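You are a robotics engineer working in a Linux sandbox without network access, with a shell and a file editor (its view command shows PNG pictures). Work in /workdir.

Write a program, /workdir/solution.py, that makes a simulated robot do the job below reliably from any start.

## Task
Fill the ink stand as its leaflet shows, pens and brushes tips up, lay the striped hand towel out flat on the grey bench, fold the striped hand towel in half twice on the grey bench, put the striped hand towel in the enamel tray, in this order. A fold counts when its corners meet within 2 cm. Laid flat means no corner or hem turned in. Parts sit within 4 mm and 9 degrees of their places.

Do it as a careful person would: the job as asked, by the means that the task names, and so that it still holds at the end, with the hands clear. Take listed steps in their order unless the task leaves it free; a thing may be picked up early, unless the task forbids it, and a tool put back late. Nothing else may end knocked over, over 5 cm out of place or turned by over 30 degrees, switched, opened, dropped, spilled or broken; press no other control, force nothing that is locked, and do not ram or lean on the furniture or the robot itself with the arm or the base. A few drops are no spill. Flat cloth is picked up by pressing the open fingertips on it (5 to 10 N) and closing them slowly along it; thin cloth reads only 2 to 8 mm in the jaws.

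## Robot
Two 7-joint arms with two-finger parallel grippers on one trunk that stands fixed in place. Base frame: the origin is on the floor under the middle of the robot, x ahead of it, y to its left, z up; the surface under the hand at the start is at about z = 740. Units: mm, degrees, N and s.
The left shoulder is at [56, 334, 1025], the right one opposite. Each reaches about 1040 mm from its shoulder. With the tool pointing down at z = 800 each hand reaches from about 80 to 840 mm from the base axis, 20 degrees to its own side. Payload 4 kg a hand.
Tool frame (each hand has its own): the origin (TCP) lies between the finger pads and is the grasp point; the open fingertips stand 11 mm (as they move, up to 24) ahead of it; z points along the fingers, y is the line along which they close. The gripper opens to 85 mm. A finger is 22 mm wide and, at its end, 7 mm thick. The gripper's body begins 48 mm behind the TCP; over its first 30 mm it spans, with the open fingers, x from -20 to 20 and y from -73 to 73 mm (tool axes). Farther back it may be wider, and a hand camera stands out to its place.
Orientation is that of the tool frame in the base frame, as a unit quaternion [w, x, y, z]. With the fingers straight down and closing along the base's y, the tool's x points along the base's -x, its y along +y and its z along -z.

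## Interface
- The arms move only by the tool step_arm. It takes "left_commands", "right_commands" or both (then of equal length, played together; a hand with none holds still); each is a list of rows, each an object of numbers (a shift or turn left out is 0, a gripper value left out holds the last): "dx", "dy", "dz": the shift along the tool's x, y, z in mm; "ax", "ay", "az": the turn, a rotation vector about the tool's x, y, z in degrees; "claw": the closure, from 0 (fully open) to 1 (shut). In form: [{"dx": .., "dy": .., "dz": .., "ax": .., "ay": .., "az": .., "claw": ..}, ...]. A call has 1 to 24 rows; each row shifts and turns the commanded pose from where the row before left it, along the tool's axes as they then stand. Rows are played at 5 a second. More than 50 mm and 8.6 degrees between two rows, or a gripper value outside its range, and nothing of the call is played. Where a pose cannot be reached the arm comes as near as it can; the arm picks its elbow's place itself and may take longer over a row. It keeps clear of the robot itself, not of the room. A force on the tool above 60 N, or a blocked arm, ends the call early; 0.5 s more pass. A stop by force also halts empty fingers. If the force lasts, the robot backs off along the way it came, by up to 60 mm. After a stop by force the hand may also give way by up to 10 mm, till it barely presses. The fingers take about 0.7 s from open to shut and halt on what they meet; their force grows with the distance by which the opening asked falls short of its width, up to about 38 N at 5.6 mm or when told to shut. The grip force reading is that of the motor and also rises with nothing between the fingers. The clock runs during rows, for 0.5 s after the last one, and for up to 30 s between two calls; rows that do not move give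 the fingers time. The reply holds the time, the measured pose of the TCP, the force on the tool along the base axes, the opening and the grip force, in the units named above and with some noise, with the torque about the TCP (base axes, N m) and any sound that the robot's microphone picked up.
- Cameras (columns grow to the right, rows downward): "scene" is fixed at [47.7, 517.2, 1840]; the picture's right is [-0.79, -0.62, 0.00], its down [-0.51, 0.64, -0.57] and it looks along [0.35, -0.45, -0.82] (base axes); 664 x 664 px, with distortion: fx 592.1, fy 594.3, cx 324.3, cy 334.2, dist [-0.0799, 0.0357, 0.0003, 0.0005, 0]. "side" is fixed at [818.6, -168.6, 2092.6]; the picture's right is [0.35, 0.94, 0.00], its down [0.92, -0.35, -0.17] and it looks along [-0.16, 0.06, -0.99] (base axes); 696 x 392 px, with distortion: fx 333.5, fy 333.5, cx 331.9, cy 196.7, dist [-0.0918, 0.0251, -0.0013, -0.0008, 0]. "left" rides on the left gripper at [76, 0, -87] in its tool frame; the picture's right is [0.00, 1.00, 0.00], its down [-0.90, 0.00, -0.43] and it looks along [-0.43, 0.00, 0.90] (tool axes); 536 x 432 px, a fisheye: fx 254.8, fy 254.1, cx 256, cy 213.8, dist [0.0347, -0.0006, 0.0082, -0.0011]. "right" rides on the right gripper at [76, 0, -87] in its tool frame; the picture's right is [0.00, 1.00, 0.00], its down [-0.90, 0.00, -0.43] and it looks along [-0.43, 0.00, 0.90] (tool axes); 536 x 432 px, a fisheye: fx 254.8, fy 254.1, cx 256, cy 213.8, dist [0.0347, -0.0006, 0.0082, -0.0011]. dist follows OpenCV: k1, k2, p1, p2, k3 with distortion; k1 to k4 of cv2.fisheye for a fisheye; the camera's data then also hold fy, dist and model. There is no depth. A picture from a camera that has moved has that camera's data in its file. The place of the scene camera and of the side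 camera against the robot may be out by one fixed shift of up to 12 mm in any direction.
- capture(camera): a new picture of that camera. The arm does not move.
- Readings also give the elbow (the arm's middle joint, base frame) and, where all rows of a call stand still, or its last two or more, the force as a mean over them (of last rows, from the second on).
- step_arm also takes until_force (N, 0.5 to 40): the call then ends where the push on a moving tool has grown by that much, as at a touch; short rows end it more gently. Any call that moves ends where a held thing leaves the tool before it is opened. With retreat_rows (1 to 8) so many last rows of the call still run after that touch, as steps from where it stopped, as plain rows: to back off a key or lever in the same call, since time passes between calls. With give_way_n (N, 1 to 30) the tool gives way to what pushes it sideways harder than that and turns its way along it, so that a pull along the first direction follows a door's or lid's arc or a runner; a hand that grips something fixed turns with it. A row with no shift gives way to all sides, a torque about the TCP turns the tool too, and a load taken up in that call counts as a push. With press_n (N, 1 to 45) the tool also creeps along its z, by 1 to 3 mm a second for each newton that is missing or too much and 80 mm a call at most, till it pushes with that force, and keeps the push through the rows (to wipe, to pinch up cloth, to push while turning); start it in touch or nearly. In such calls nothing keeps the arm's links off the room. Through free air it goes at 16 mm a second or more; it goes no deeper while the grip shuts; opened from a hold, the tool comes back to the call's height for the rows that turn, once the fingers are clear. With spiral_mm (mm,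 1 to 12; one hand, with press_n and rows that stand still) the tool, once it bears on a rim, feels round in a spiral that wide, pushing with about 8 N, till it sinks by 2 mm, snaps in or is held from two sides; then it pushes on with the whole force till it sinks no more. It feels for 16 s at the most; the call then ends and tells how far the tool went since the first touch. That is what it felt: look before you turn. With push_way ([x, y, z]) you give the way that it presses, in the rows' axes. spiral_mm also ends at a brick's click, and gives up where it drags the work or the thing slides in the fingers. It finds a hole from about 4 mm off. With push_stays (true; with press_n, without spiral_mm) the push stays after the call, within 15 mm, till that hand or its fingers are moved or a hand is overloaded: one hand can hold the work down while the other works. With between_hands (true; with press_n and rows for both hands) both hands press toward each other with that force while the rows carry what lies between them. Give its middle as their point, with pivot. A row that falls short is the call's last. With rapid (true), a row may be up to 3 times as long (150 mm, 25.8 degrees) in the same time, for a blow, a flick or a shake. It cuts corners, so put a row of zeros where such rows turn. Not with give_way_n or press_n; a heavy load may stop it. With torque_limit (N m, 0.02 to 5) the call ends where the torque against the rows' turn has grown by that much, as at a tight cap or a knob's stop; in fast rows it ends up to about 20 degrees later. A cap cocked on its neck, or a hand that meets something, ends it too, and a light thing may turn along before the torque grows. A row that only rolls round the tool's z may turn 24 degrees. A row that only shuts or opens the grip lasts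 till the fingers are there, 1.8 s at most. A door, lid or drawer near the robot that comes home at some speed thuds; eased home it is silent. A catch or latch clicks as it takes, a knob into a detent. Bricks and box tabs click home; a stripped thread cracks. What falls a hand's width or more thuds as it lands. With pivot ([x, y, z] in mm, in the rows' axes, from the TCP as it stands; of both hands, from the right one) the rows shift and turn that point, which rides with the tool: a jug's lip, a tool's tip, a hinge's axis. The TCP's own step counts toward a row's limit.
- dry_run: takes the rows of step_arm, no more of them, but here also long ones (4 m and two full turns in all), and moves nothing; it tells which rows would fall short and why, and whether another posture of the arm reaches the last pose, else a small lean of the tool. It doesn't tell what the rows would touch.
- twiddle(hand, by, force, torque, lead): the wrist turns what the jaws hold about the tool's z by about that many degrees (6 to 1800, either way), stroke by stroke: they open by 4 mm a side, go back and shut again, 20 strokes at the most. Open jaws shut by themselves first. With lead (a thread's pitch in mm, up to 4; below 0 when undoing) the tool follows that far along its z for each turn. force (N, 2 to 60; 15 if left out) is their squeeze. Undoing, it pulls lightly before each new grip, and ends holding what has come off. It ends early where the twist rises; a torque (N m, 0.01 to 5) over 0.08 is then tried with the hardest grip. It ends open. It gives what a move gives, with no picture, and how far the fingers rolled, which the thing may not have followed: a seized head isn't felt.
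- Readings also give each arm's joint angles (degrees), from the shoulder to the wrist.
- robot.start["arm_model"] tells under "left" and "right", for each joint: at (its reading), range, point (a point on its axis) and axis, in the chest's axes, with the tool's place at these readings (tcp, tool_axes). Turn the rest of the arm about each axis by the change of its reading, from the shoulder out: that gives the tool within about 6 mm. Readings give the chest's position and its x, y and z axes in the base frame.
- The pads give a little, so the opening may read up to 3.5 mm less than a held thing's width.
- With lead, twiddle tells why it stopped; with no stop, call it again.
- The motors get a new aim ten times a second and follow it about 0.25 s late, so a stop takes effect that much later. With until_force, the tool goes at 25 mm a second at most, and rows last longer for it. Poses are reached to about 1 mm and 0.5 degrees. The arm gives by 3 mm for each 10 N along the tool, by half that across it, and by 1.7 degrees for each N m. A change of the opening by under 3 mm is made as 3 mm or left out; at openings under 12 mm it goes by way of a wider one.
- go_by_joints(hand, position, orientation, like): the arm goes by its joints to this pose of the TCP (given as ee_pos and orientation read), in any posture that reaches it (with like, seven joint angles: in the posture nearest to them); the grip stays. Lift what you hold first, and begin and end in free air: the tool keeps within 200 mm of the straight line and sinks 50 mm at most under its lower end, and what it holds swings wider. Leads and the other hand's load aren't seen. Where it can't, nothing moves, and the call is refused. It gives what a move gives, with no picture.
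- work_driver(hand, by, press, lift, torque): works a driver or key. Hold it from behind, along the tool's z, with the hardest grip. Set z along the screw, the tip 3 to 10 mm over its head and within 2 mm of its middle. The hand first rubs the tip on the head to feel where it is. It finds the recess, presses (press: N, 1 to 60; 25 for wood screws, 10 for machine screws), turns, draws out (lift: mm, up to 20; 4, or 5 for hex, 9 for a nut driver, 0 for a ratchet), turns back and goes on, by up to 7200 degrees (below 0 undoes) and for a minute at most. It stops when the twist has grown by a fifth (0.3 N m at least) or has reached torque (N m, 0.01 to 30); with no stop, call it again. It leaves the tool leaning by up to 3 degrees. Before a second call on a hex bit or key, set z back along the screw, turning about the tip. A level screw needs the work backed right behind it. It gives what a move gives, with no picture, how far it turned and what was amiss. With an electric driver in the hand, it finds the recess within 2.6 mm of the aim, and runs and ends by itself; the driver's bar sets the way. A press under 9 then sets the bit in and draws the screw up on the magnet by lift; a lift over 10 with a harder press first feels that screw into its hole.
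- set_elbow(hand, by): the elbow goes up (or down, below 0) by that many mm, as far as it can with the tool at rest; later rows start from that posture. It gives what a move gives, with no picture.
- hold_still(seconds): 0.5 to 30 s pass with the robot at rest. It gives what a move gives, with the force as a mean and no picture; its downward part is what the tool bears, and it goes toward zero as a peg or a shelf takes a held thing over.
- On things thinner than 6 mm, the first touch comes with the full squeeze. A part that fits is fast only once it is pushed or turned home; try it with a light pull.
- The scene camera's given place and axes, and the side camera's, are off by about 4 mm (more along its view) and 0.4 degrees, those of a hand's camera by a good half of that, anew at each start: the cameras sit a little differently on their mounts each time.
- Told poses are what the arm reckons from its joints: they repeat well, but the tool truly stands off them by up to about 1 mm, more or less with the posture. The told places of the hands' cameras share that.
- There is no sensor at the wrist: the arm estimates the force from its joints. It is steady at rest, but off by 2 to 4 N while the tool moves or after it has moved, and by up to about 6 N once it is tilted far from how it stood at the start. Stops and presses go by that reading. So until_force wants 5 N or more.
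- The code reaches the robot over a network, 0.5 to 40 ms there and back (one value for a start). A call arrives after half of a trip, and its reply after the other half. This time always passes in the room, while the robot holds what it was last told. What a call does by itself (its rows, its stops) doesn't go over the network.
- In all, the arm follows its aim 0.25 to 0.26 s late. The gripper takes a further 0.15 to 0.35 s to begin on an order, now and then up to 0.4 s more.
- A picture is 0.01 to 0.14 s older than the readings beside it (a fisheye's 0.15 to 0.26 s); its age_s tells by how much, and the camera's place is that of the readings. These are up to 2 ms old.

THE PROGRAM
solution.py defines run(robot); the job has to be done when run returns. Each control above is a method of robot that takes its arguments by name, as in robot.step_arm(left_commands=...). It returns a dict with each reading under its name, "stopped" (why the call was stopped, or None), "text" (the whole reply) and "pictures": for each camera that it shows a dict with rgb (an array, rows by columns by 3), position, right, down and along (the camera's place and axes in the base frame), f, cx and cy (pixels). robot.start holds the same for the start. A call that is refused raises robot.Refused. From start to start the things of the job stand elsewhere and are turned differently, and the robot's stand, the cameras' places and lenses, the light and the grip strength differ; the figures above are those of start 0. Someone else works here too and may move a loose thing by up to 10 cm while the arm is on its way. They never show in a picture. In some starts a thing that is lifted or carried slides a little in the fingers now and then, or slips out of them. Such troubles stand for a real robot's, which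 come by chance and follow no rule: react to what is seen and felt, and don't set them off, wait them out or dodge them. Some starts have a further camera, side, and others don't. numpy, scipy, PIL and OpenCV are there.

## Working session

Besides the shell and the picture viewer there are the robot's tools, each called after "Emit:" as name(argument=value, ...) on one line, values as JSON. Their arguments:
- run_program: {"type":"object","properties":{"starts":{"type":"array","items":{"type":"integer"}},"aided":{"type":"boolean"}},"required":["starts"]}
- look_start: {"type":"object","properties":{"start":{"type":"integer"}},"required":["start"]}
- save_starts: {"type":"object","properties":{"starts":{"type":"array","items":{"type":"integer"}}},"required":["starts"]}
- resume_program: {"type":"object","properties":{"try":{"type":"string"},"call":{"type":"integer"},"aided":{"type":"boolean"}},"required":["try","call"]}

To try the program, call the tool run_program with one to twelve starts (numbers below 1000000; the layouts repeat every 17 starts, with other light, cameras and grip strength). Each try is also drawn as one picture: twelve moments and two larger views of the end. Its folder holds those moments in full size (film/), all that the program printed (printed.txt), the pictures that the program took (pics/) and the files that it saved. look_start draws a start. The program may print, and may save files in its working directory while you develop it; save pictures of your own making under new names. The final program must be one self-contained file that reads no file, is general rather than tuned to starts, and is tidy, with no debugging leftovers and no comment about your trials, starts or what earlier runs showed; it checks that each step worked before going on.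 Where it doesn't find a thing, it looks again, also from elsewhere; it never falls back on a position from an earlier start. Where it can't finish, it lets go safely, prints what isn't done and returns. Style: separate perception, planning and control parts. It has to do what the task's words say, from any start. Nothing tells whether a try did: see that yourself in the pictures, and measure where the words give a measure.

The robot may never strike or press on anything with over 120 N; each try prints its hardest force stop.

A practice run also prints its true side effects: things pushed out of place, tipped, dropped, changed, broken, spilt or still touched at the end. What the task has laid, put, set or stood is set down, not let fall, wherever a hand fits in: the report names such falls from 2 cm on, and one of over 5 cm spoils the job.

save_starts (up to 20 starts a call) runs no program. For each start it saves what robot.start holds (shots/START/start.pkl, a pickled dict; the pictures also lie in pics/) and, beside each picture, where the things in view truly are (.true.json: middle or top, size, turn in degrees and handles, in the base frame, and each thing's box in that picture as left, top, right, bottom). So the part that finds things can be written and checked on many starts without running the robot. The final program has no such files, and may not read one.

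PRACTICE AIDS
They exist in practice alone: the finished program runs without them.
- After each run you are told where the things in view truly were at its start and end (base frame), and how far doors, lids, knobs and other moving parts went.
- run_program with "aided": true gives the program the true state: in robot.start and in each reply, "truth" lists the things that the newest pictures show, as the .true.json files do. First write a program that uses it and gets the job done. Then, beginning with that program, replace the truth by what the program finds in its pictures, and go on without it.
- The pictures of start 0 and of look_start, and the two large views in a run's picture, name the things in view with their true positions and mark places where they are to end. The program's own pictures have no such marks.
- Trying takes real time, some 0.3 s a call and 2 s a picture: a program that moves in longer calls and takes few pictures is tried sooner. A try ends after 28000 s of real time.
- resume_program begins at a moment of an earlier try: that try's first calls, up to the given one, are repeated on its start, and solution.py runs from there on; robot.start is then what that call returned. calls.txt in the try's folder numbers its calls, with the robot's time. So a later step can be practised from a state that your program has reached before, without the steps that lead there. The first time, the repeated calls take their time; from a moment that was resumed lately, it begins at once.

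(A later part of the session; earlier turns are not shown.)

View /workdir/v/r0.png

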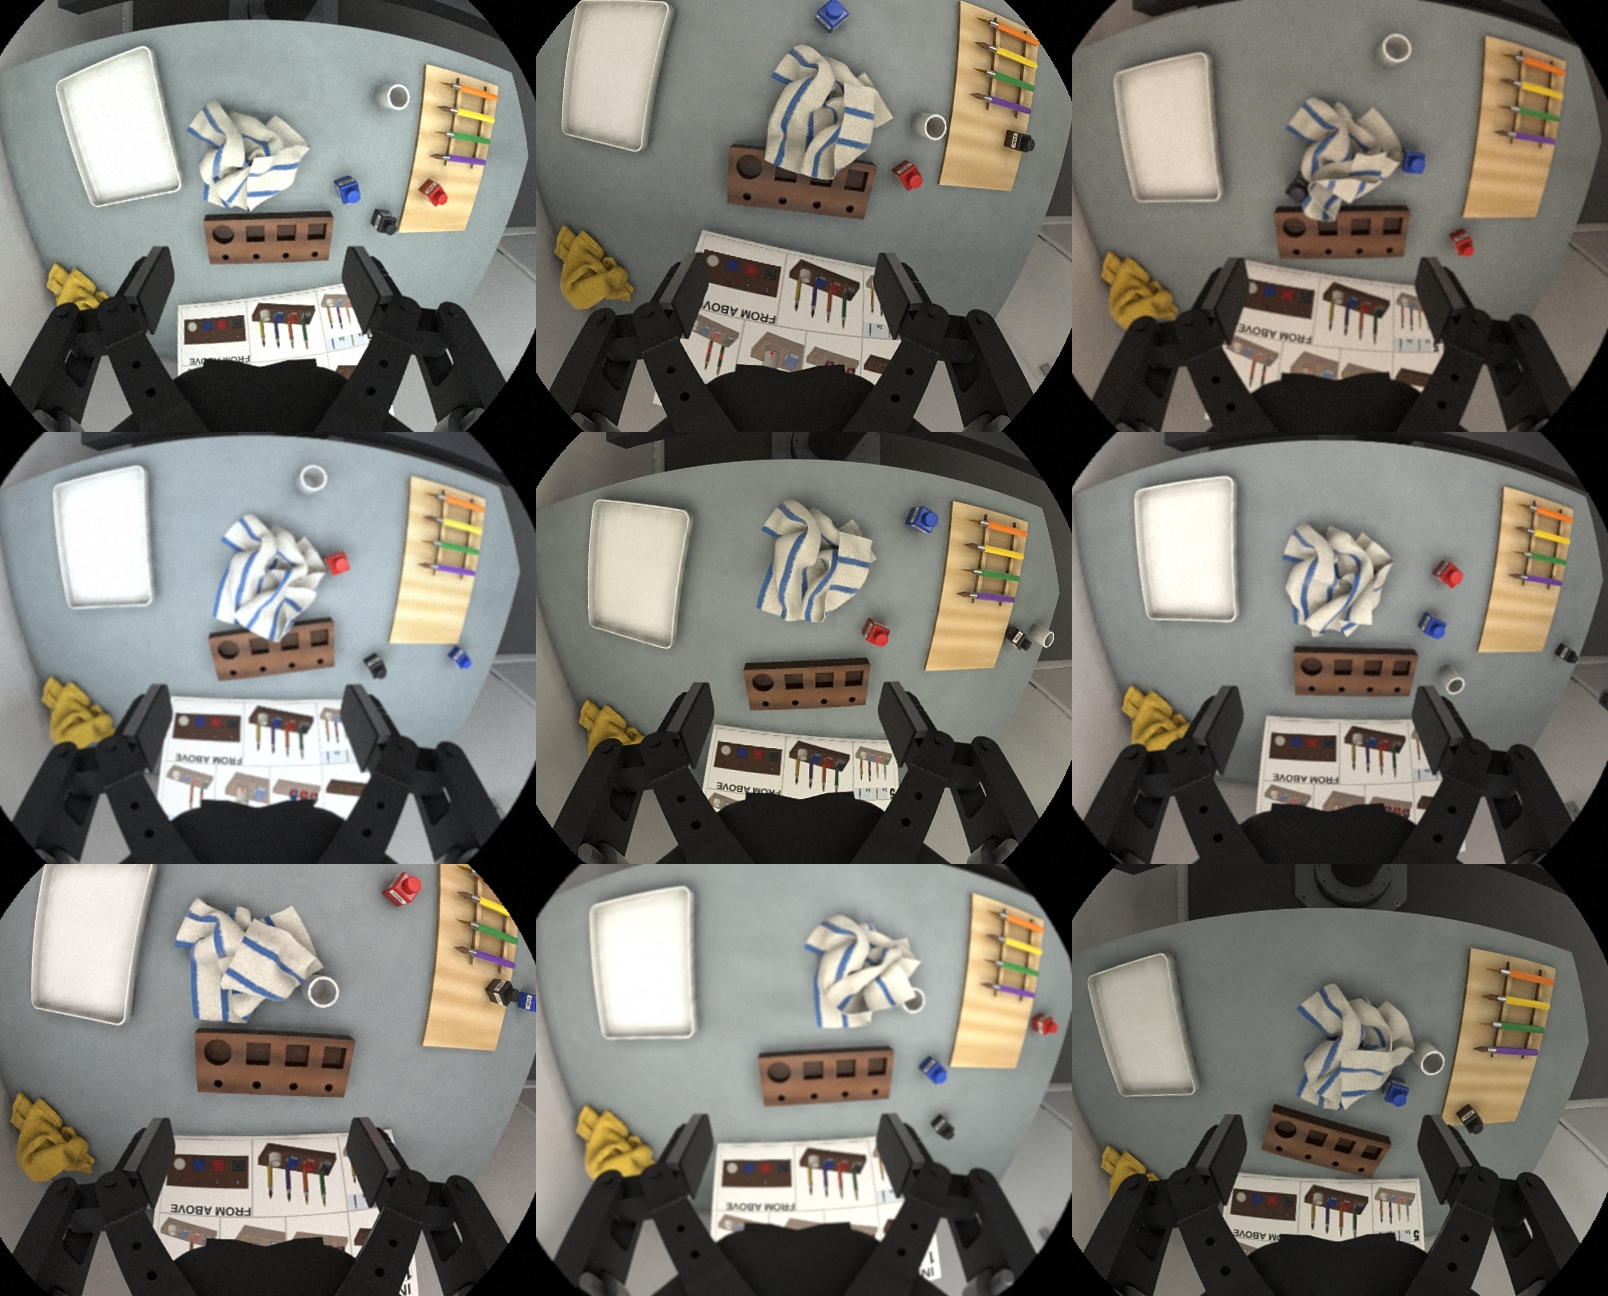

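View /workdir/v/r1.png

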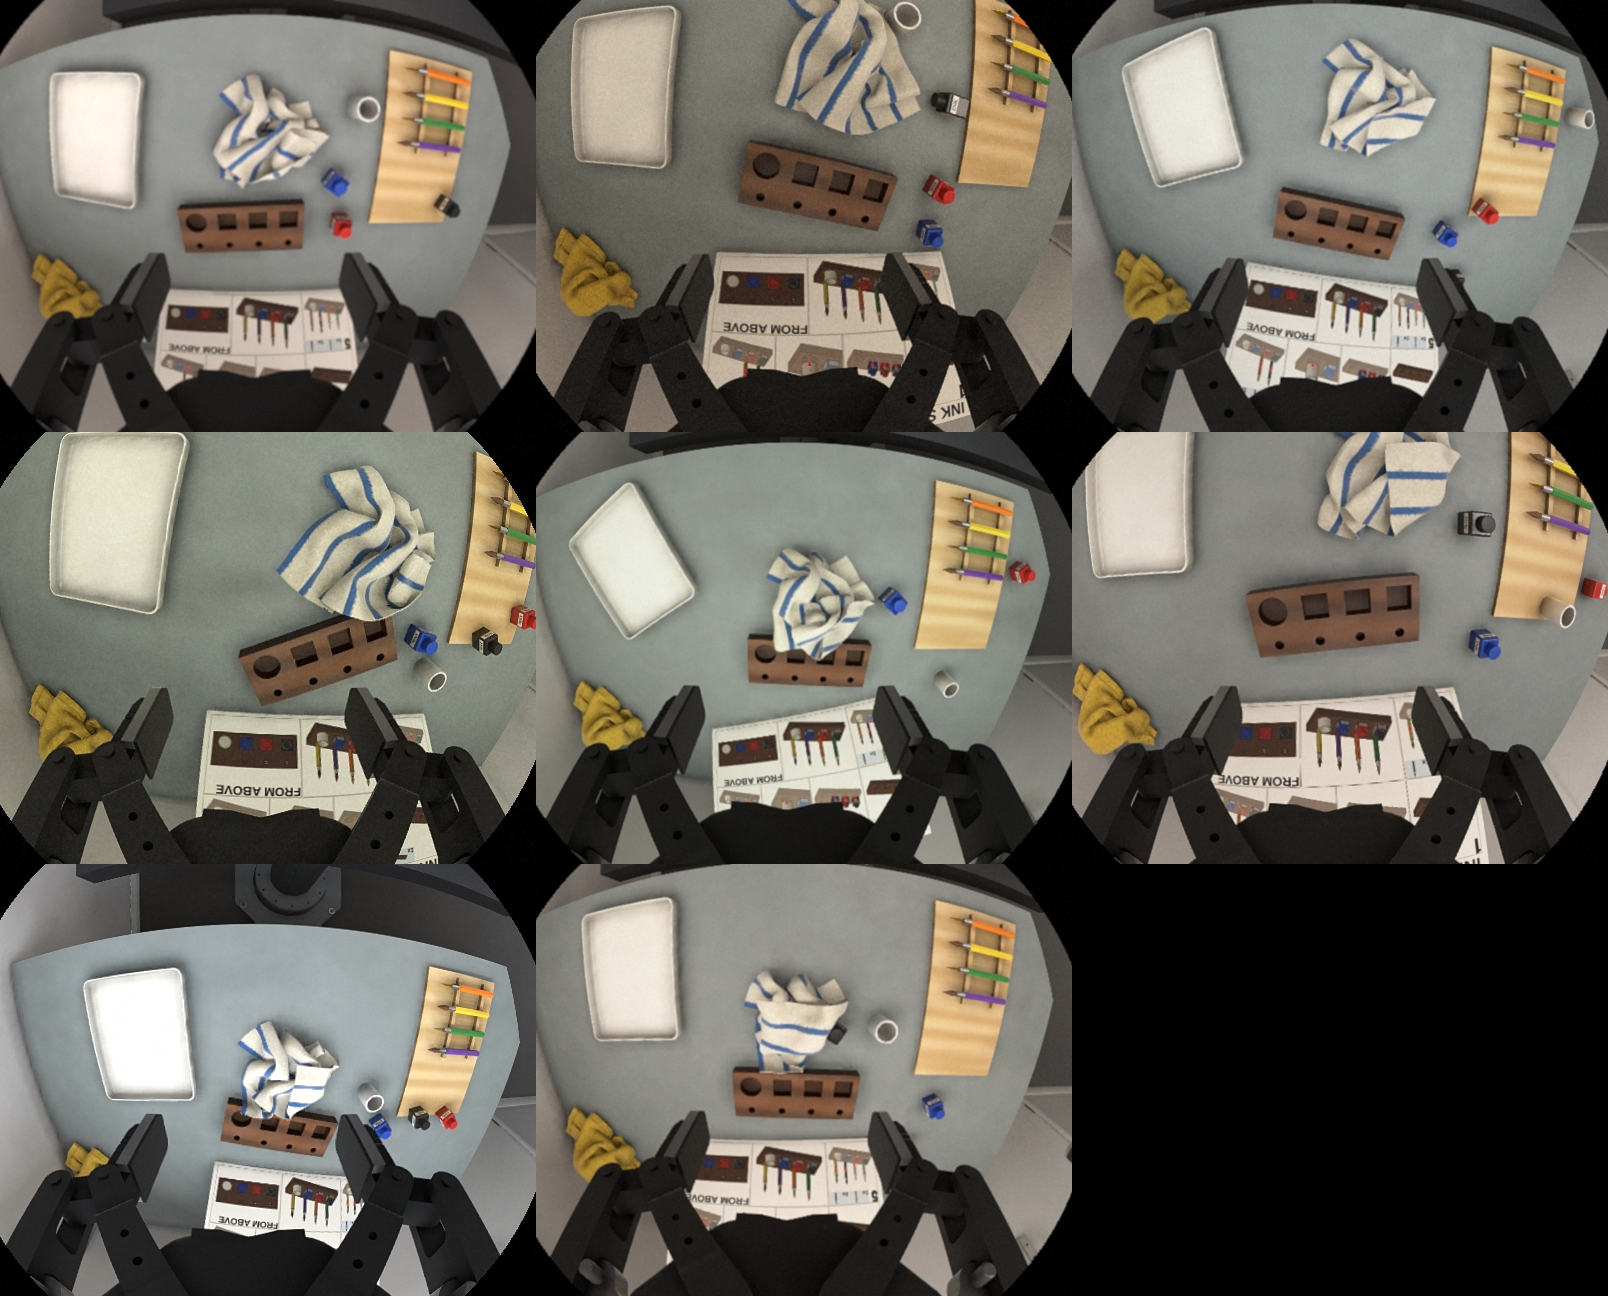

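```bash
cd /workdir; mkdir -p src
cat > src/x0.py <<'E'
import numpy as np, cv2, pickle, time, os, json
from scipy.spatial.transform import Rotation as Rot
def qR(q): return Rot.from_quat([q[1],q[2],q[3],q[0]]).as_matrix()
DOWN=np.diag([-1.,1,-1])
def rz(a): return Rot.from_euler('z',a,degrees=True).as_matrix()
def ry(a): return Rot.from_euler('y',a,degrees=True).as_matrix()
def rx(a): return Rot.from_euler('x',a,degrees=True).as_matrix()
class Bot:
    def __init__(s,robot):
        s.r=robot; s.last=robot.start
    def pose(s,h): return np.array(s.last[h+'_ee_pos']),qR(s.last[h+'_orientation'])
    def rows(s,h,p,R,claw=None,step=40,ang=8):
        p0,R0=s.pose(h); p=np.array(p,float)
        rv=Rot.from_matrix(R0.T@R).as_rotvec(degrees=True)
        n=int(max(1,np.ceil(np.linalg.norm(p-p0)/step),np.ceil(np.linalg.norm(rv)/ang)))
        out=[];Rc=R0
        for i in range(n):
            d=Rc.T@(p-p0)/n
            r=dict(dx=d[0],dy=d[1],dz=d[2],ax=rv[0]/n,ay=rv[1]/n,az=rv[2]/n)
            r={k:float(v) for k,v in r.items()}
            if claw is not None: r['claw']=claw
            out.append(r); Rc=Rc@Rot.from_rotvec(rv/n,degrees=True).as_matrix()
        return out
    def move(s,h,p,R,claw=None,**k):
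        rows=s.rows(h,p,R,claw)
        for i in range(0,len(rows),24):
            t=time.time()
            s.last=s.r.step_arm(**{h+'_commands':rows[i:i+24]},**k)
            print('move',h,np.round(p),'->',s.last[h+'_ee_pos'],s.last['stopped'],list(s.last['pictures']) if 'pictures' in s.last else None,round(time.time()-t,2),s.last[h+'_joint angles'])
    def cap(s,c):
        t=time.time()
        o=s.r.capture(camera=c); print('cap',c,round(time.time()-t,2),list(o.keys()) ); return o
def run(robot):
    print(os.getcwd(),os.listdir('.'),os.path.exists('/workdir/src'), [a for a in dir(robot) if not a.startswith('_')])
    print(json.dumps(robot.start['truth']))
    b=Bot(robot)
    b.move('left',[450,330,1060],DOWN)
    print(b.last['text'])
    b.move('right',[640,-60,1060],ry(-25)@DOWN)
    b.cap('right')
    b.move('right',[720,-160,930],ry(-25)@DOWN)
    b.cap('right')
    b.move('right',[720,20,930],ry(-25)@DOWN)
    b.cap('right')
    b.move('right',[700,-91,850],DOWN)
    b.cap('right')
    b.move('right',[560,40,830],DOWN)
    b.cap('right')
    b.move('right',[450,-150,1050],DOWN)
    b.move('left',[440,264,850],DOWN)
    o=b.cap('left')
    print(o['text']); print(json.dumps(o['truth']))
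E
cp src/x0.py solution.py
```

```text
(no output)
```

Emit:
run_program(starts=[0], aided=true)

```text
start 0: the program ran to its end; ended at 14 s after 14 calls; force stops 0; side effects: none; picture: runs/002_start0/film.png
truly, at the start (base frame, mm): ink stand middle [611.0, -91.0, 753.0], turned -88.0 degrees; black ink bottle middle [573.0, 121.0, 767.0], turned 173.0 degrees; red ink bottle middle [510.0, 210.0, 776.0], turned 140.0 degrees; blue ink bottle middle [513.0, 38.0, 767.0], turned 111.0 degrees; rinsing pot middle [354.0, 93.0, 766.0], turned 96.0 degrees; green dip pen middle [400.0, 264.0, 764.0], turned 0.0 degrees; orange dip pen middle [314.0, 264.0, 764.0], turned 0.0 degrees; purple ink brush middle [443.0, 264.0, 764.0], turned 0.0 degrees; yellow ink brush middle [357.0, 264.0, 764.0], turned 0.0 degrees; striped hand towel middle [462.0, -129.0, 759.0], its own corners [[419.0, -226.0, 741.0], [402.0, -89.0, 741.0], [450.0, -117.0, 813.0], [540.0, -206.0, 741.0]], 27% lying open; grey bench top [636.0, -66.0, 740.0], turned -90.0 degrees; towel tray top [411.0, -347.0, 744.0], turned -81.0 degrees; pen board middle [446.0, 264.0, 749.0], turned -90.0 degrees; enamel tray middle [411.0, -347.0, 752.0], turned -81.0 degrees
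truly, at the end (base frame, mm): ink stand middle [611.0, -91.0, 753.0], turned -88.0 degrees; black ink bottle middle [573.0, 121.0, 767.0], turned 173.0 degrees; red ink bottle middle [510.0, 210.0, 776.0], turned 140.0 degrees; blue ink bottle middle [513.0, 38.0, 767.0], turned 111.0 degrees; rinsing pot middle [354.0, 93.0, 766.0], turned 96.0 degrees; green dip pen middle [400.0, 264.0, 764.0], turned 0.0 degrees; orange dip pen middle [314.0, 264.0, 764.0], turned 0.0 degrees; purple ink brush middle [443.0, 264.0, 764.0], turned 0.0 degrees; yellow ink brush middle [357.0, 264.0, 764.0], turned 0.0 degrees; striped hand towel middle [462.0, -129.0, 759.0], its own corners [[419.0, -226.0, 741.0], [402.0, -89.0, 741.0], [450.0, -117.0, 813.0], [540.0, -206.0, 741.0]], 27% lying open; grey bench top [636.0, -66.0, 740.0], turned -90.0 degrees; towel tray top [411.0, -347.0, 744.0], turned -81.0 degrees; pen board middle [446.0, 264.0, 749.0], turned -90.0 degrees; enamel tray middle [411.0, -347.0, 752.0], turned -81.0 degrees
 None [] 1.19 [24.3, 57.2, -28.8, 61.0, 26.4, 67.9, 128.4]
cap right 1.27 ['stopped', 'text', 'taken', 'truth', 'pictures']
move right [ 450 -150 1050] -> [449.2, -150.0, 1049.7] None [] 1.89 [-2.6, 21.1, -39.1, 84.8, 13.3, 78.6, 142.9]
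move left [440 264 850] -> [440.5, 264.1, 850.7] None [] 2.55 [-34.9, 51.9, -75.1, 112.7, 57.3, 64.8, 115.2]
cap left 1.2 ['stopped', 'text', 'taken', 'truth', 'pictures']
taken
[{"name": "ink stand", "centre": [611.0, -91.0, 753.0], "size": [224.0, 92.0, 26.0], "yaw": -88.0, "tilt": 0, "foot_top_z": [740.0, 766.0]}, {"name": "black ink bottle", "centre": [573.0, 121.0, 767.0], "size": [32.0, 32.0, 55.0], "yaw": 173.0, "tilt": 0, "foot_top_z": [740.0, 795.0]}, {"name": "red ink bottle", "centre": [510.0, 210.0, 776.0], "size": [32.0, 32.0, 55.0], "yaw": 140.0, "tilt": 0, "foot_top_z": [749.0, 804.0]}, {"name": "blue ink bottle", "centre": [513.0, 38.0, 767.0], "size": [32.0, 32.0, 55.0], "yaw": 111.0, "tilt": 0, "foot_top_z": [740.0, 795.0]}, {"name": "rinsing pot", "centre": [354.0, 93.0, 766.0], "size": [38.0, 38.0, 52.0], "yaw": 96.0, "tilt": 0, "foot_top_z": [740.0, 792.0]}, {"name": "green dip pen", "centre": [400.0, 264.0, 764.0], "size": [13.0, 11.0, 150.0], "yaw": 0.0, "tilt": 90, "foot_top_z": [755.0, 772.0]}, {"name": "orange dip pen", "centre": [314.0, 264.0, 764.0], "size": [13.0, 11.0, 150.0], "yaw": 0.0, "tilt": 90, "foot_top_z": [755.0, 772.0]}, {"name": "purple ink brush", "centre": [443.0, 264.0, 764.0], "size": [13.0, 11.0, 150.0], "yaw": 0.0, "tilt": 90, "foot_top_z": [755.0, 772.0]}, {"name": "yellow ink brush", "centre": [357.0, 264.0, 764.0], "size": [13.0, 11.0, 150.0], "yaw": 0.0, "tilt": 90, "foot_top_z": [755.0, 772.0]}, {"name": "striped hand towel", "centre": [462.0, -129.0, 759.0], "corners": [[378.0, -187.0, 748.0], [540.0, -206.0, 741.0], [554.0, -129.0, 753.0], [446.0, -28.0, 753.0]], "top_z": 813.0, "own_corners": [[419.0, -226.0, 741.0], [402.0, -89.0, 741.0], [450.0, -117.0, 813.0], [540.0, -206.0, 741.0]], "lies_open": 0.27}, {"name":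 "grey bench", "top": [636.0, -66.0, 740.0], "size": [1180.0, 760.0], "yaw": -90.0}, {"name": "towel tray", "top": [411.0, -347.0, 744.0], "size": [184.0, 234.0], "yaw": -81.0}, {"name": "pen board", "centre": [446.0, 264.0, 749.0], "size": [190.0, 320.0, 18.0], "yaw": -90.0, "tilt": 0, "foot_top_z": [740.0, 758.0]}, {"name": "enamel tray", "centre": [411.0, -347.0, 752.0], "size": [190.0, 240.0, 25.0], "yaw": -81.0, "tilt": 0, "foot_top_z": [740.0, 765.0]}]
```

```bash
cd /workdir; ls -R runs/002_start0 | head -60; cut -c1-260 runs/002_start0/printed.txt | head -60; cat runs/002_start0/calls.txt | cut -c1-200
cat > mont.py <<'E'
import sys
from PIL import Image
# mont.py out cols scale files...
out,cols,sc=sys.argv[1],int(sys.argv[2]),float(sys.argv[3])
ims=[Image.open(f).convert('RGB') for f in sys.argv[4:]]
ims=[im.resize((int(im.width*sc),int(im.height*sc)),Image.LANCZOS) for im in ims]
w=max(i.width for i in ims);h=max(i.height for i in ims)
W=Image.new('RGB',(w*cols,h*((len(ims)+cols-1)//cols)))
for i,im in enumerate(ims): W.paste(im,(w*(i%cols),h*(i//cols)))
W.save(out)
E
```

```text
runs/002_start0:
calls.txt
film
film.png
pics
printed.txt
solution.py

runs/002_start0/film:
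00_0s.png
01_0s.png
02_6s.png
03_6s.png
04_6s.png
05_6s.png
06_11s.png
07_11s.png
08_11s.png
09_11s.png
10_14s.png
11_14s.png

runs/002_start0/pics:
000_left.json
000_left.png
000_right.json
000_right.png
000_scene.json
000_scene.png
000_side.json
000_side.png
003_right.json
003_right.png
005_right.json
005_right.png
008_right.json
008_right.png
010_right.json
010_right.png
012_right.json
012_right.png
016_left.json
016_left.png
/workdir/runs/002_start0 ['.link', 'solution.py', 'printed.txt', 'pics'] True ['Refused', 'start']
[{"name": "ink stand", "centre": [611.0, -91.0, 753.0], "size": [224.0, 92.0, 26.0], "yaw": -88.0, "tilt": 0, "foot_top_z": [740.0, 766.0]}, {"name": "black ink bottle", "centre": [573.0, 121.0, 767.0], "size": [32.0, 32.0, 55.0], "yaw": 173.0, "tilt": 0, "foo
move left [ 450  330 1060] -> [449.9, 329.9, 1059.8] None [] 1.03 [-50.6, 40.3, -93.9, 89.6, 40.3, 92.7, 137.7]
t: 1.3
left_ee_pos: [449.9, 329.9, 1059.8]
left_orientation: [0.001, -0.002, 1.0, 0.0]
left_wrist_force: [-0.7, -0.9, -0.3]
left_wrist_torque: [0.1, -0.23, 0.01]
left_gripper_width: 85.3
left_grasp_force: 0.1
left_joint angles: [-50.6, 40.3, -93.9, 89.6, 40.3, 92.7, 137.7]
left_elbow: [219.9, 543.9, 1350.0]
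right_ee_pos: [445.7, -113.4, 1060.2]
right_orientation: [0.001, -0.002, 1.0, 0.0]
right_wrist_force: [0.0, 0.2, 0.2]
right_wrist_torque: [-0.01, -0.01, 0.0]
right_gripper_width: 85.3
right_grasp_force: 0.0
right_joint angles: [6.2, 21.8, -34.3, 80.8, 12.3, 81.0, 139.8]
right_elbow: [213.1, -320.0, 1416.8]
left joints allow a turn about the tool's z of: [60.0, -350.0]
chest position: [-0.0, 0.0, 1024.8]
chest axes: [[1.0, 0.0, 0.0], [0.0, 1.0, 0.0], [0.0, 0.0, 1.0]]
move right [ 640  -60 1060] -> [640.3, -60.2, 1060.1] None [] 1.61 [16.7, 33.5, -27.1, 66.5, 32.7, 65.6, 133.2]
cap right 1.35 ['stopped', 'text', 'taken', 'truth', 'pictures']
move right [ 720 -160  930] -> [720.7, -158.6, 928.7] None [] 1.5 [4.2, 43.0, -25.2, 74.9, 36.0, 45.1, 139.0]
cap right 1.16 ['stopped', 'text', 'taken', 'truth', 'pictures']
move right [720  20 930] -> [720.4, 18.7, 931.2] None [] 1.48 [24.9, 53.6, -22.4, 51.4, 37.4, 60.5, 130.4]
cap right 1.65 ['stopped', 'text', 'taken', 'truth', 'pictures']
move right [700 -91 850] -> [700.9, -89.1, 850.7] None [] 1.5 [12.7, 65.3, -29.3, 37.2, 26.6, 81.1, 150.1]
cap right 1.3 ['stopped', 'text', 'taken', 'truth', 'pictures']
move right [560  40 830] -> [561.0, 38.6, 828.5] None [] 1.19 [24.3, 57.2, -28.8, 61.0, 26.4, 67.9, 128.4]
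cap right 1.27 ['stopped', 'text', 'taken', 'truth', 'pictures']
move right [ 450 -150 1050] -> [449.2, -150.0, 1049.7] None [] 1.89 [-2.6, 21.1, -39.1, 84.8, 13.3, 78.6, 142.9]
move left [440 264 850] -> [440.5, 264.1, 850.7] None [] 2.55 [-34.9, 51.9, -75.1, 112.7, 57.3, 64.8, 115.2]
cap left 1.2 ['stopped', 'text', 'taken', 'truth', 'pictures']
taken
[{"name": "ink stand", "centre": [611.0, -91.0, 753.0], "size": [224.0, 92.0, 26.0], "yaw": -88.0, "tilt": 0, "foot_top_z": [740.0, 766.0]}, {"name": "black ink bottle", "centre": [573.0, 121.0, 767.0], "size": [32.0, 32.0, 55.0], "yaw": 173.0, "tilt": 0, "foo
1 1.3 s step_arm
2 3.0 s step_arm
3 3.0 s capture
4 4.6 s step_arm
5 4.6 s capture
6 6.1 s step_arm
7 6.2 s capture
8 7.5 s step_arm
9 7.5 s capture
10 9.1 s step_arm
11 9.1 s capture
12 11.4 s step_arm
13 13.9 s step_arm
14 13.9 s capture
```

```bash
cd /workdir; P=runs/002_start0/pics; python3 mont.py v/a.png 2 1.7 $P/003_right.png $P/005_right.png $P/008_right.png $P/010_right.png;  python3 mont.py v/b.png 2 1.7 $P/012_right.png $P/016_left.png
```

```text
(no output)
```

View /workdir/v/a.png

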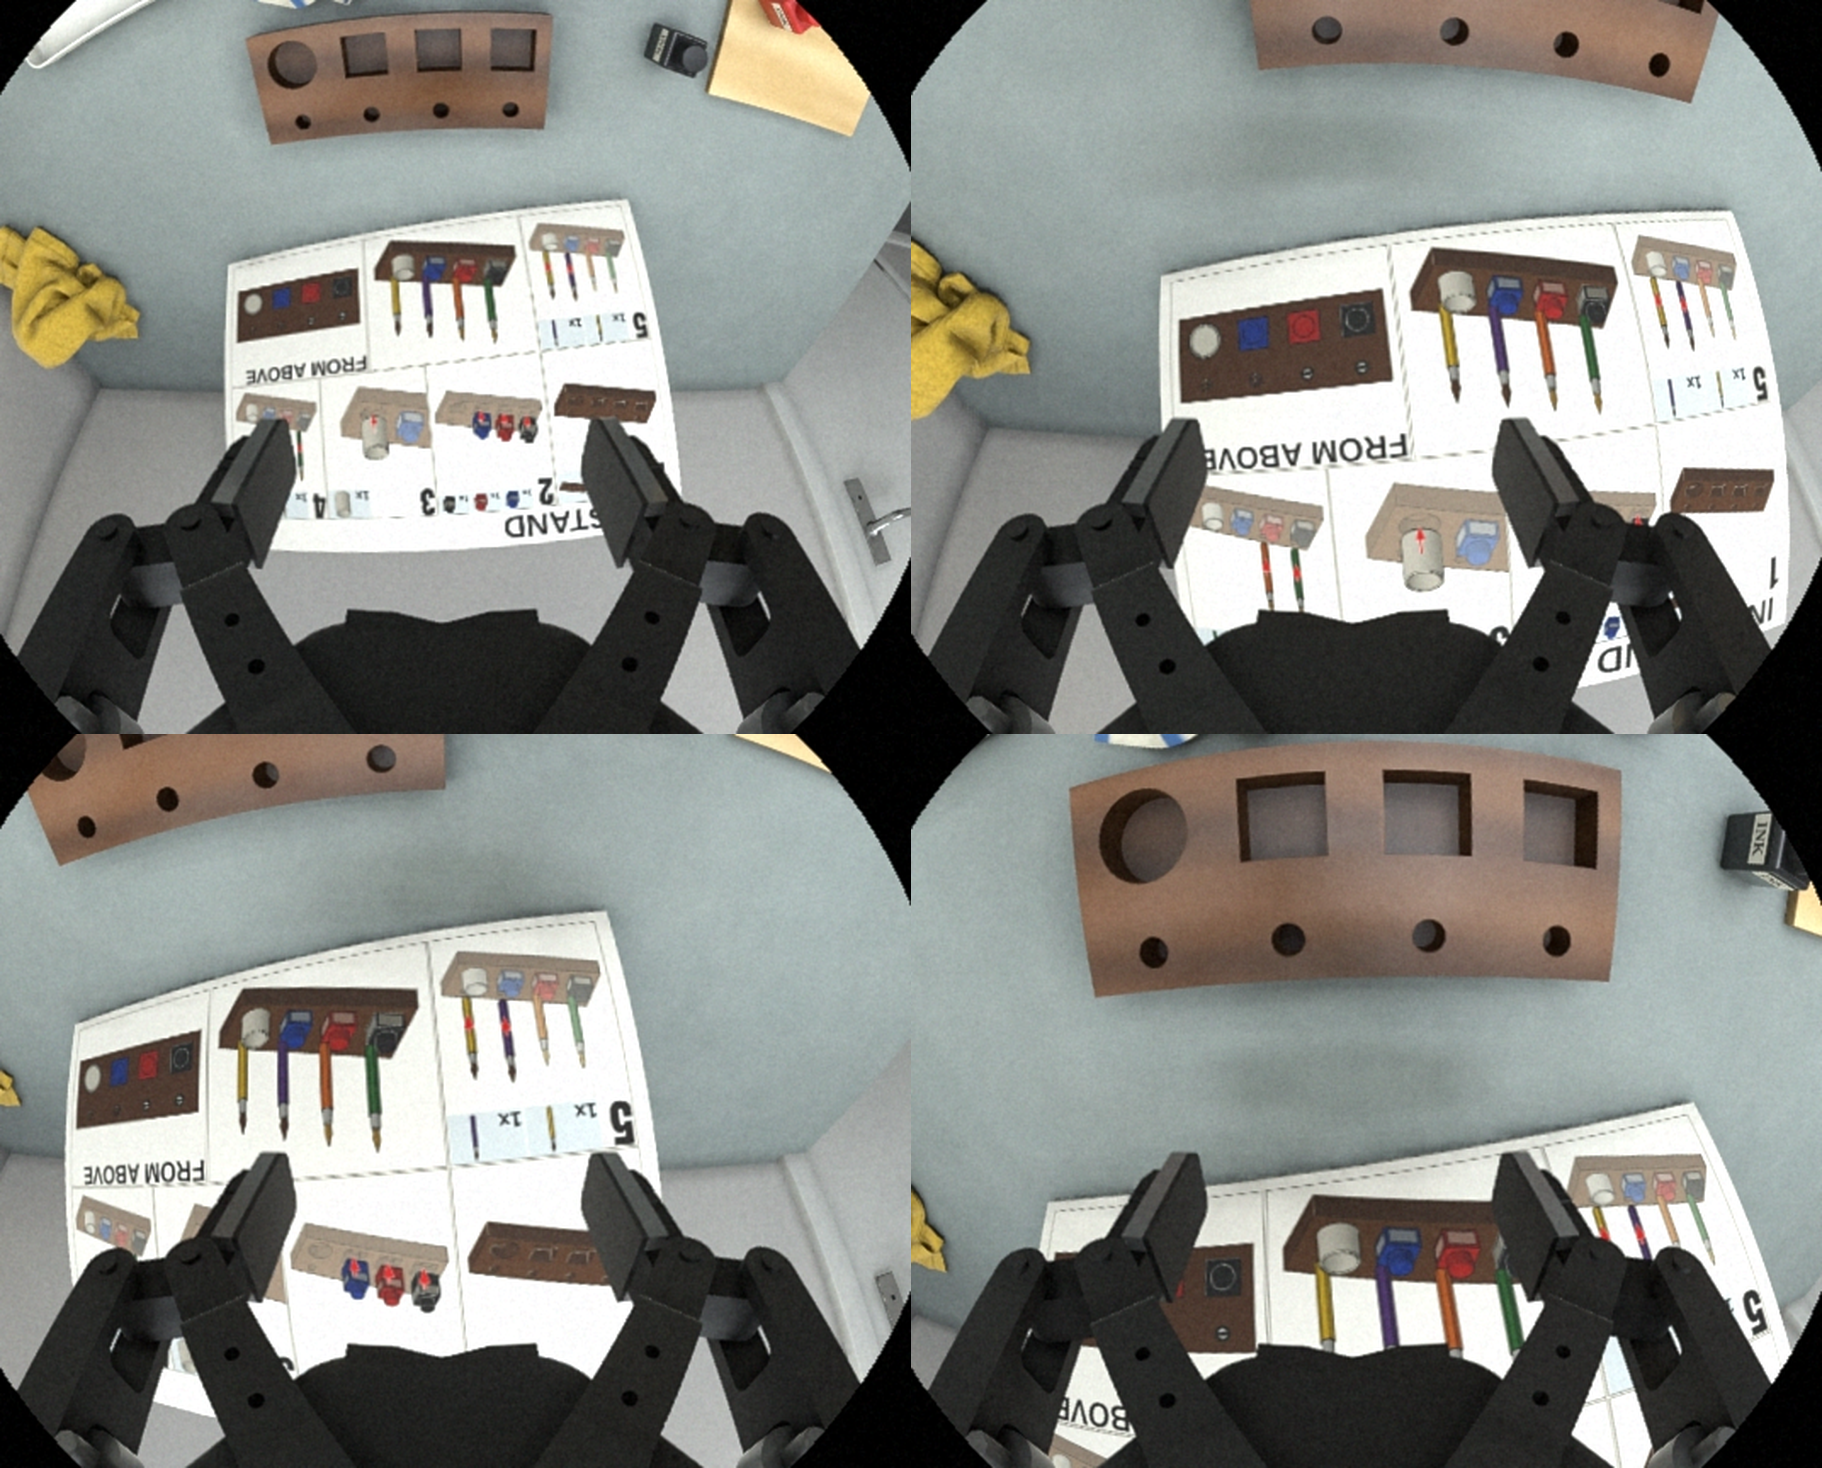

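View /workdir/v/b.png

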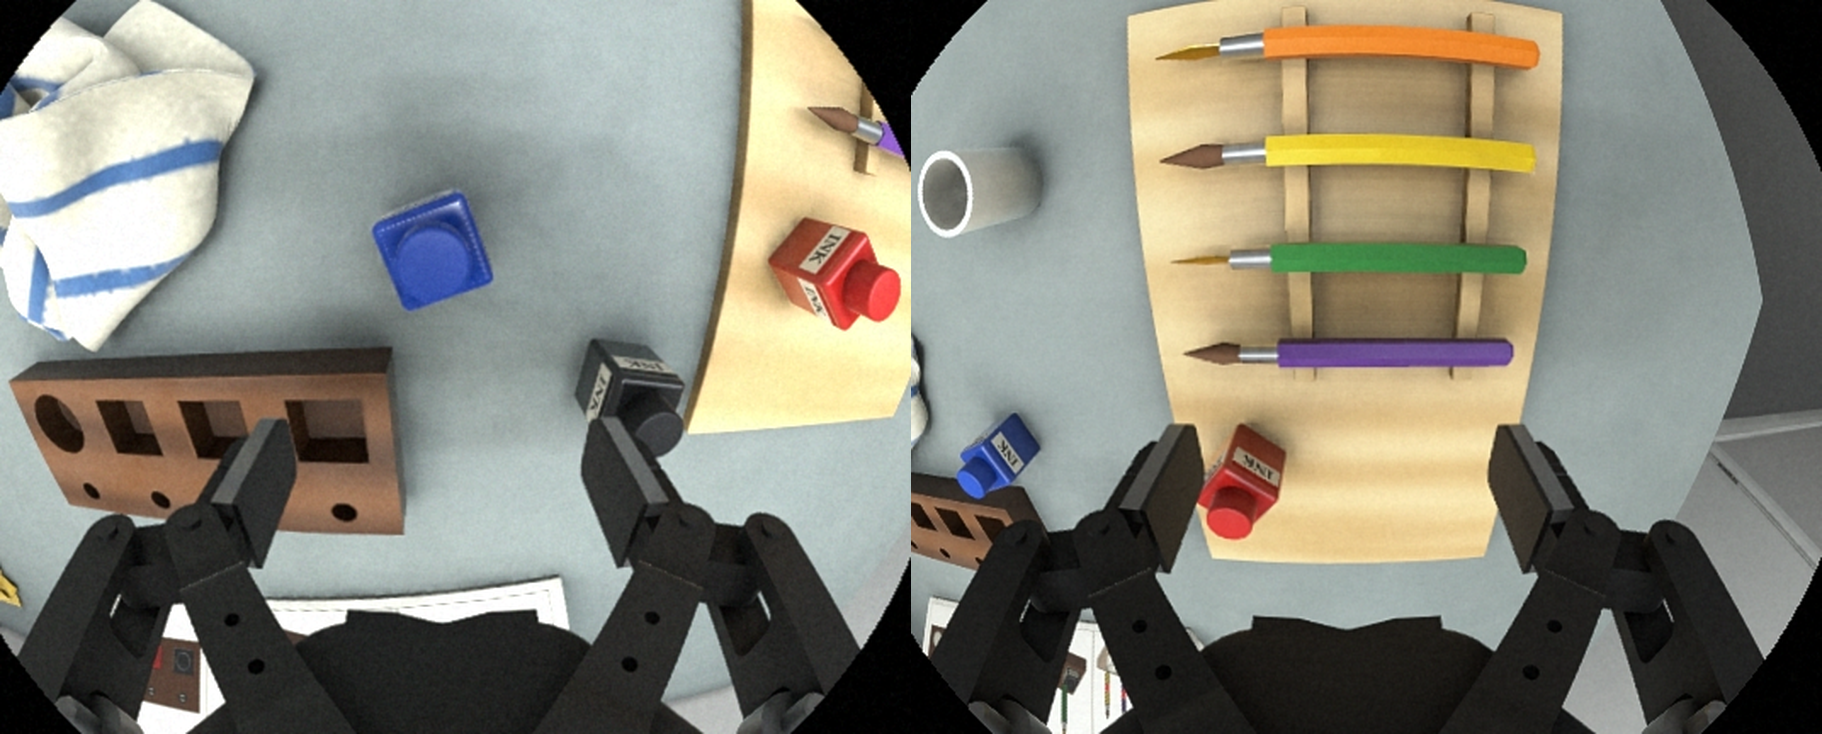

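```bash
cd /workdir
cat > src/dev.py <<'E'
import numpy as np, cv2, pickle, time, os, json, sys
from scipy.spatial.transform import Rotation as Rot
def qR(q): return Rot.from_quat([q[1],q[2],q[3],q[0]]).as_matrix()
DOWN=np.diag([-1.,1,-1])
def rz(a): return Rot.from_euler('z',a,degrees=True).as_matrix()
def ry(a): return Rot.from_euler('y',a,degrees=True).as_matrix()
def rx(a): return Rot.from_euler('x',a,degrees=True).as_matrix()
np.set_printoptions(precision=1,suppress=True,linewidth=200)
class Bot:
    def __init__(s,robot):
        s.r=robot; s.last=robot.start
        s.aim={h:s.pose(h) for h in('left','right')}
        s.t0=time.time()
    def pose(s,h): return np.array(s.last[h+'_ee_pos']),qR(s.last[h+'_orientation'])
    def line(s,h,p=None,R=None,claw=None,step=40,ang=8,n=None,start=None):
        p0,R0=start or s.aim[h]; p=p0 if p is None else np.array(p,float); R=R0 if R is None else R
        rv=Rot.from_matrix(R0.T@R).as_rotvec(degrees=True)
        n=n or int(max(1,np.ceil(np.linalg.norm(p-p0)/step),np.ceil(np.linalg.norm(rv)/ang)))
        return [(p0+(p-p0)*i/n,R0@Rot.from_rotvec(rv*i/n,degrees=True).as_matrix(),claw) for i in range(1,n+1)]
    def play(s,paths,**k):
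        n=max(map(len,paths.values()))
        paths={h:w+[w[-1]]*(n-len(w)) for h,w in paths.items()}
        for i in range(0,n,24):
            a={}
            for h,w in paths.items():
                p0,R0=s.aim[h]; rows=[]
                for p,R,c in w[i:i+24]:
                    d=R0.T@(p-p0); rv=Rot.from_matrix(R0.T@R).as_rotvec(degrees=True)
                    r=dict(zip(('dx','dy','dz','ax','ay','az'),map(float,[*d,*rv])))
                    if c is not None: r['claw']=float(c)
                    rows.append(r); p0,R0=p,R
                a[h+'_commands']=rows; s.aim[h]=(p0,R0)
            t=time.time()
            s.last=s.r.step_arm(**a,**k)
            for h in paths:
                p,R=s.pose(h)
                print('t%.1f'%s.last['t'],h,'aim',s.aim[h][0],'err',p-s.aim[h][0],'%.1f'%np.degrees(Rot.from_matrix(R.T@s.aim[h][1]).magnitude()),'w',s.last[h+'_gripper_width'],s.last[h+'_grasp_force'],'F',s.last[h+'_wrist_force'],s.last['stopped'],'wall %.1f'%(time.time()-t))
                if s.last['stopped'] or k.get('press_n'): s.aim[h]=(p,s.aim[h][1])
            if s.last['stopped']: break
    def move(s,h,p=None,R=None,claw=None,step=40,ang=8,n=None,**k):
        s.play({h:s.line(h,p,R,claw,step,ang,n)},**k)
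    def by(s,h,d,**k): s.move(h,s.aim[h][0]+np.array(d,float),**k)
    def both(s,pl,Rl,pr,Rr,step=40,n=None,claw=None,**k):
        n=n or max(len(s.line('left',pl,Rl,step=step)),len(s.line('right',pr,Rr,step=step)))
        s.play({'left':s.line('left',pl,Rl,claw,n=n),'right':s.line('right',pr,Rr,claw,n=n)},**k)
    def cap(s,c):
        o=s.r.capture(camera=c); s.last={**s.last,'truth':o.get('truth')}; return o['pictures'][c]
    def truth(s,name):
        for t in s.last.get('truth') or []:
            if t['name']==name: return t
    def towel(s):
        t=s.truth('striped hand towel')
        if t:
            c=np.array(t['own_corners']); print('  towel',c.tolist(),'open',t['lies_open'],'top',t['top_z'],'sides',np.linalg.norm(c-np.roll(c,-1,0),axis=1), {k:v for k,v in t.items() if k not in('name','own_corners','lies_open','top_z','corners','centre')}); return c
E
cat > src/x1.py <<'E'
def run(robot):
    b=Bot(robot)
    print('wall',time.time())
    c=b.towel()
    b.move('left',[450,330,1060],DOWN)
    b.move('left',n=2)
    b.move('left',[450,230,1060],DOWN)
    b.move('left',n=2)
    b.move('left',[450,330,1060],DOWN)
    b.move('left',n=2)
    t=b.truth('striped hand towel'); ce=np.array(t['centre'])
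    k=np.argmax(np.linalg.norm((c-ce)[:,:2],axis=1)*(c[:,2]<750)*(c[:,0]<500))
    d=(ce-c[k])[:2]; d/=np.linalg.norm(d)
    g=c[k][:2]+d*15
    b.move('right',[g[0],g[1],830],DOWN,claw=0.5)
    b.cap('right')
    b.move('right',[g[0],g[1],770],DOWN)
    b.move('right',n=5,press_n=7)
    b.cap('right')
    b.play({'right':[(*b.aim['right'],c) for c in np.linspace(0.5,1,8)]},press_n=7)
    b.towel()
    b.cap('right')
    b.towel()
    b.by('right',[0,0,100],step=25)
    b.towel()
    b.move('right',[400,-150,1250],step=30)
    b.towel()
    b.cap('scene'); b.cap('right')
    b.towel()
    b.move('left',[400,150,1000],rx(-65)@rz(-90)@DOWN)
    b.cap('left')
    b.towel()
    print(b.last['text'])
    print('wall',time.time())
E
cat > mk.sh <<'E'
#!/bin/bash
cd /workdir; o=""; for f in "$@"; do o="$o src/$f.py"; done; cat $o > solution.py; python3 -m py_compile solution.py
E
chmod +x mk.sh; ./mk.sh dev x1
```

```text
(no output)
```

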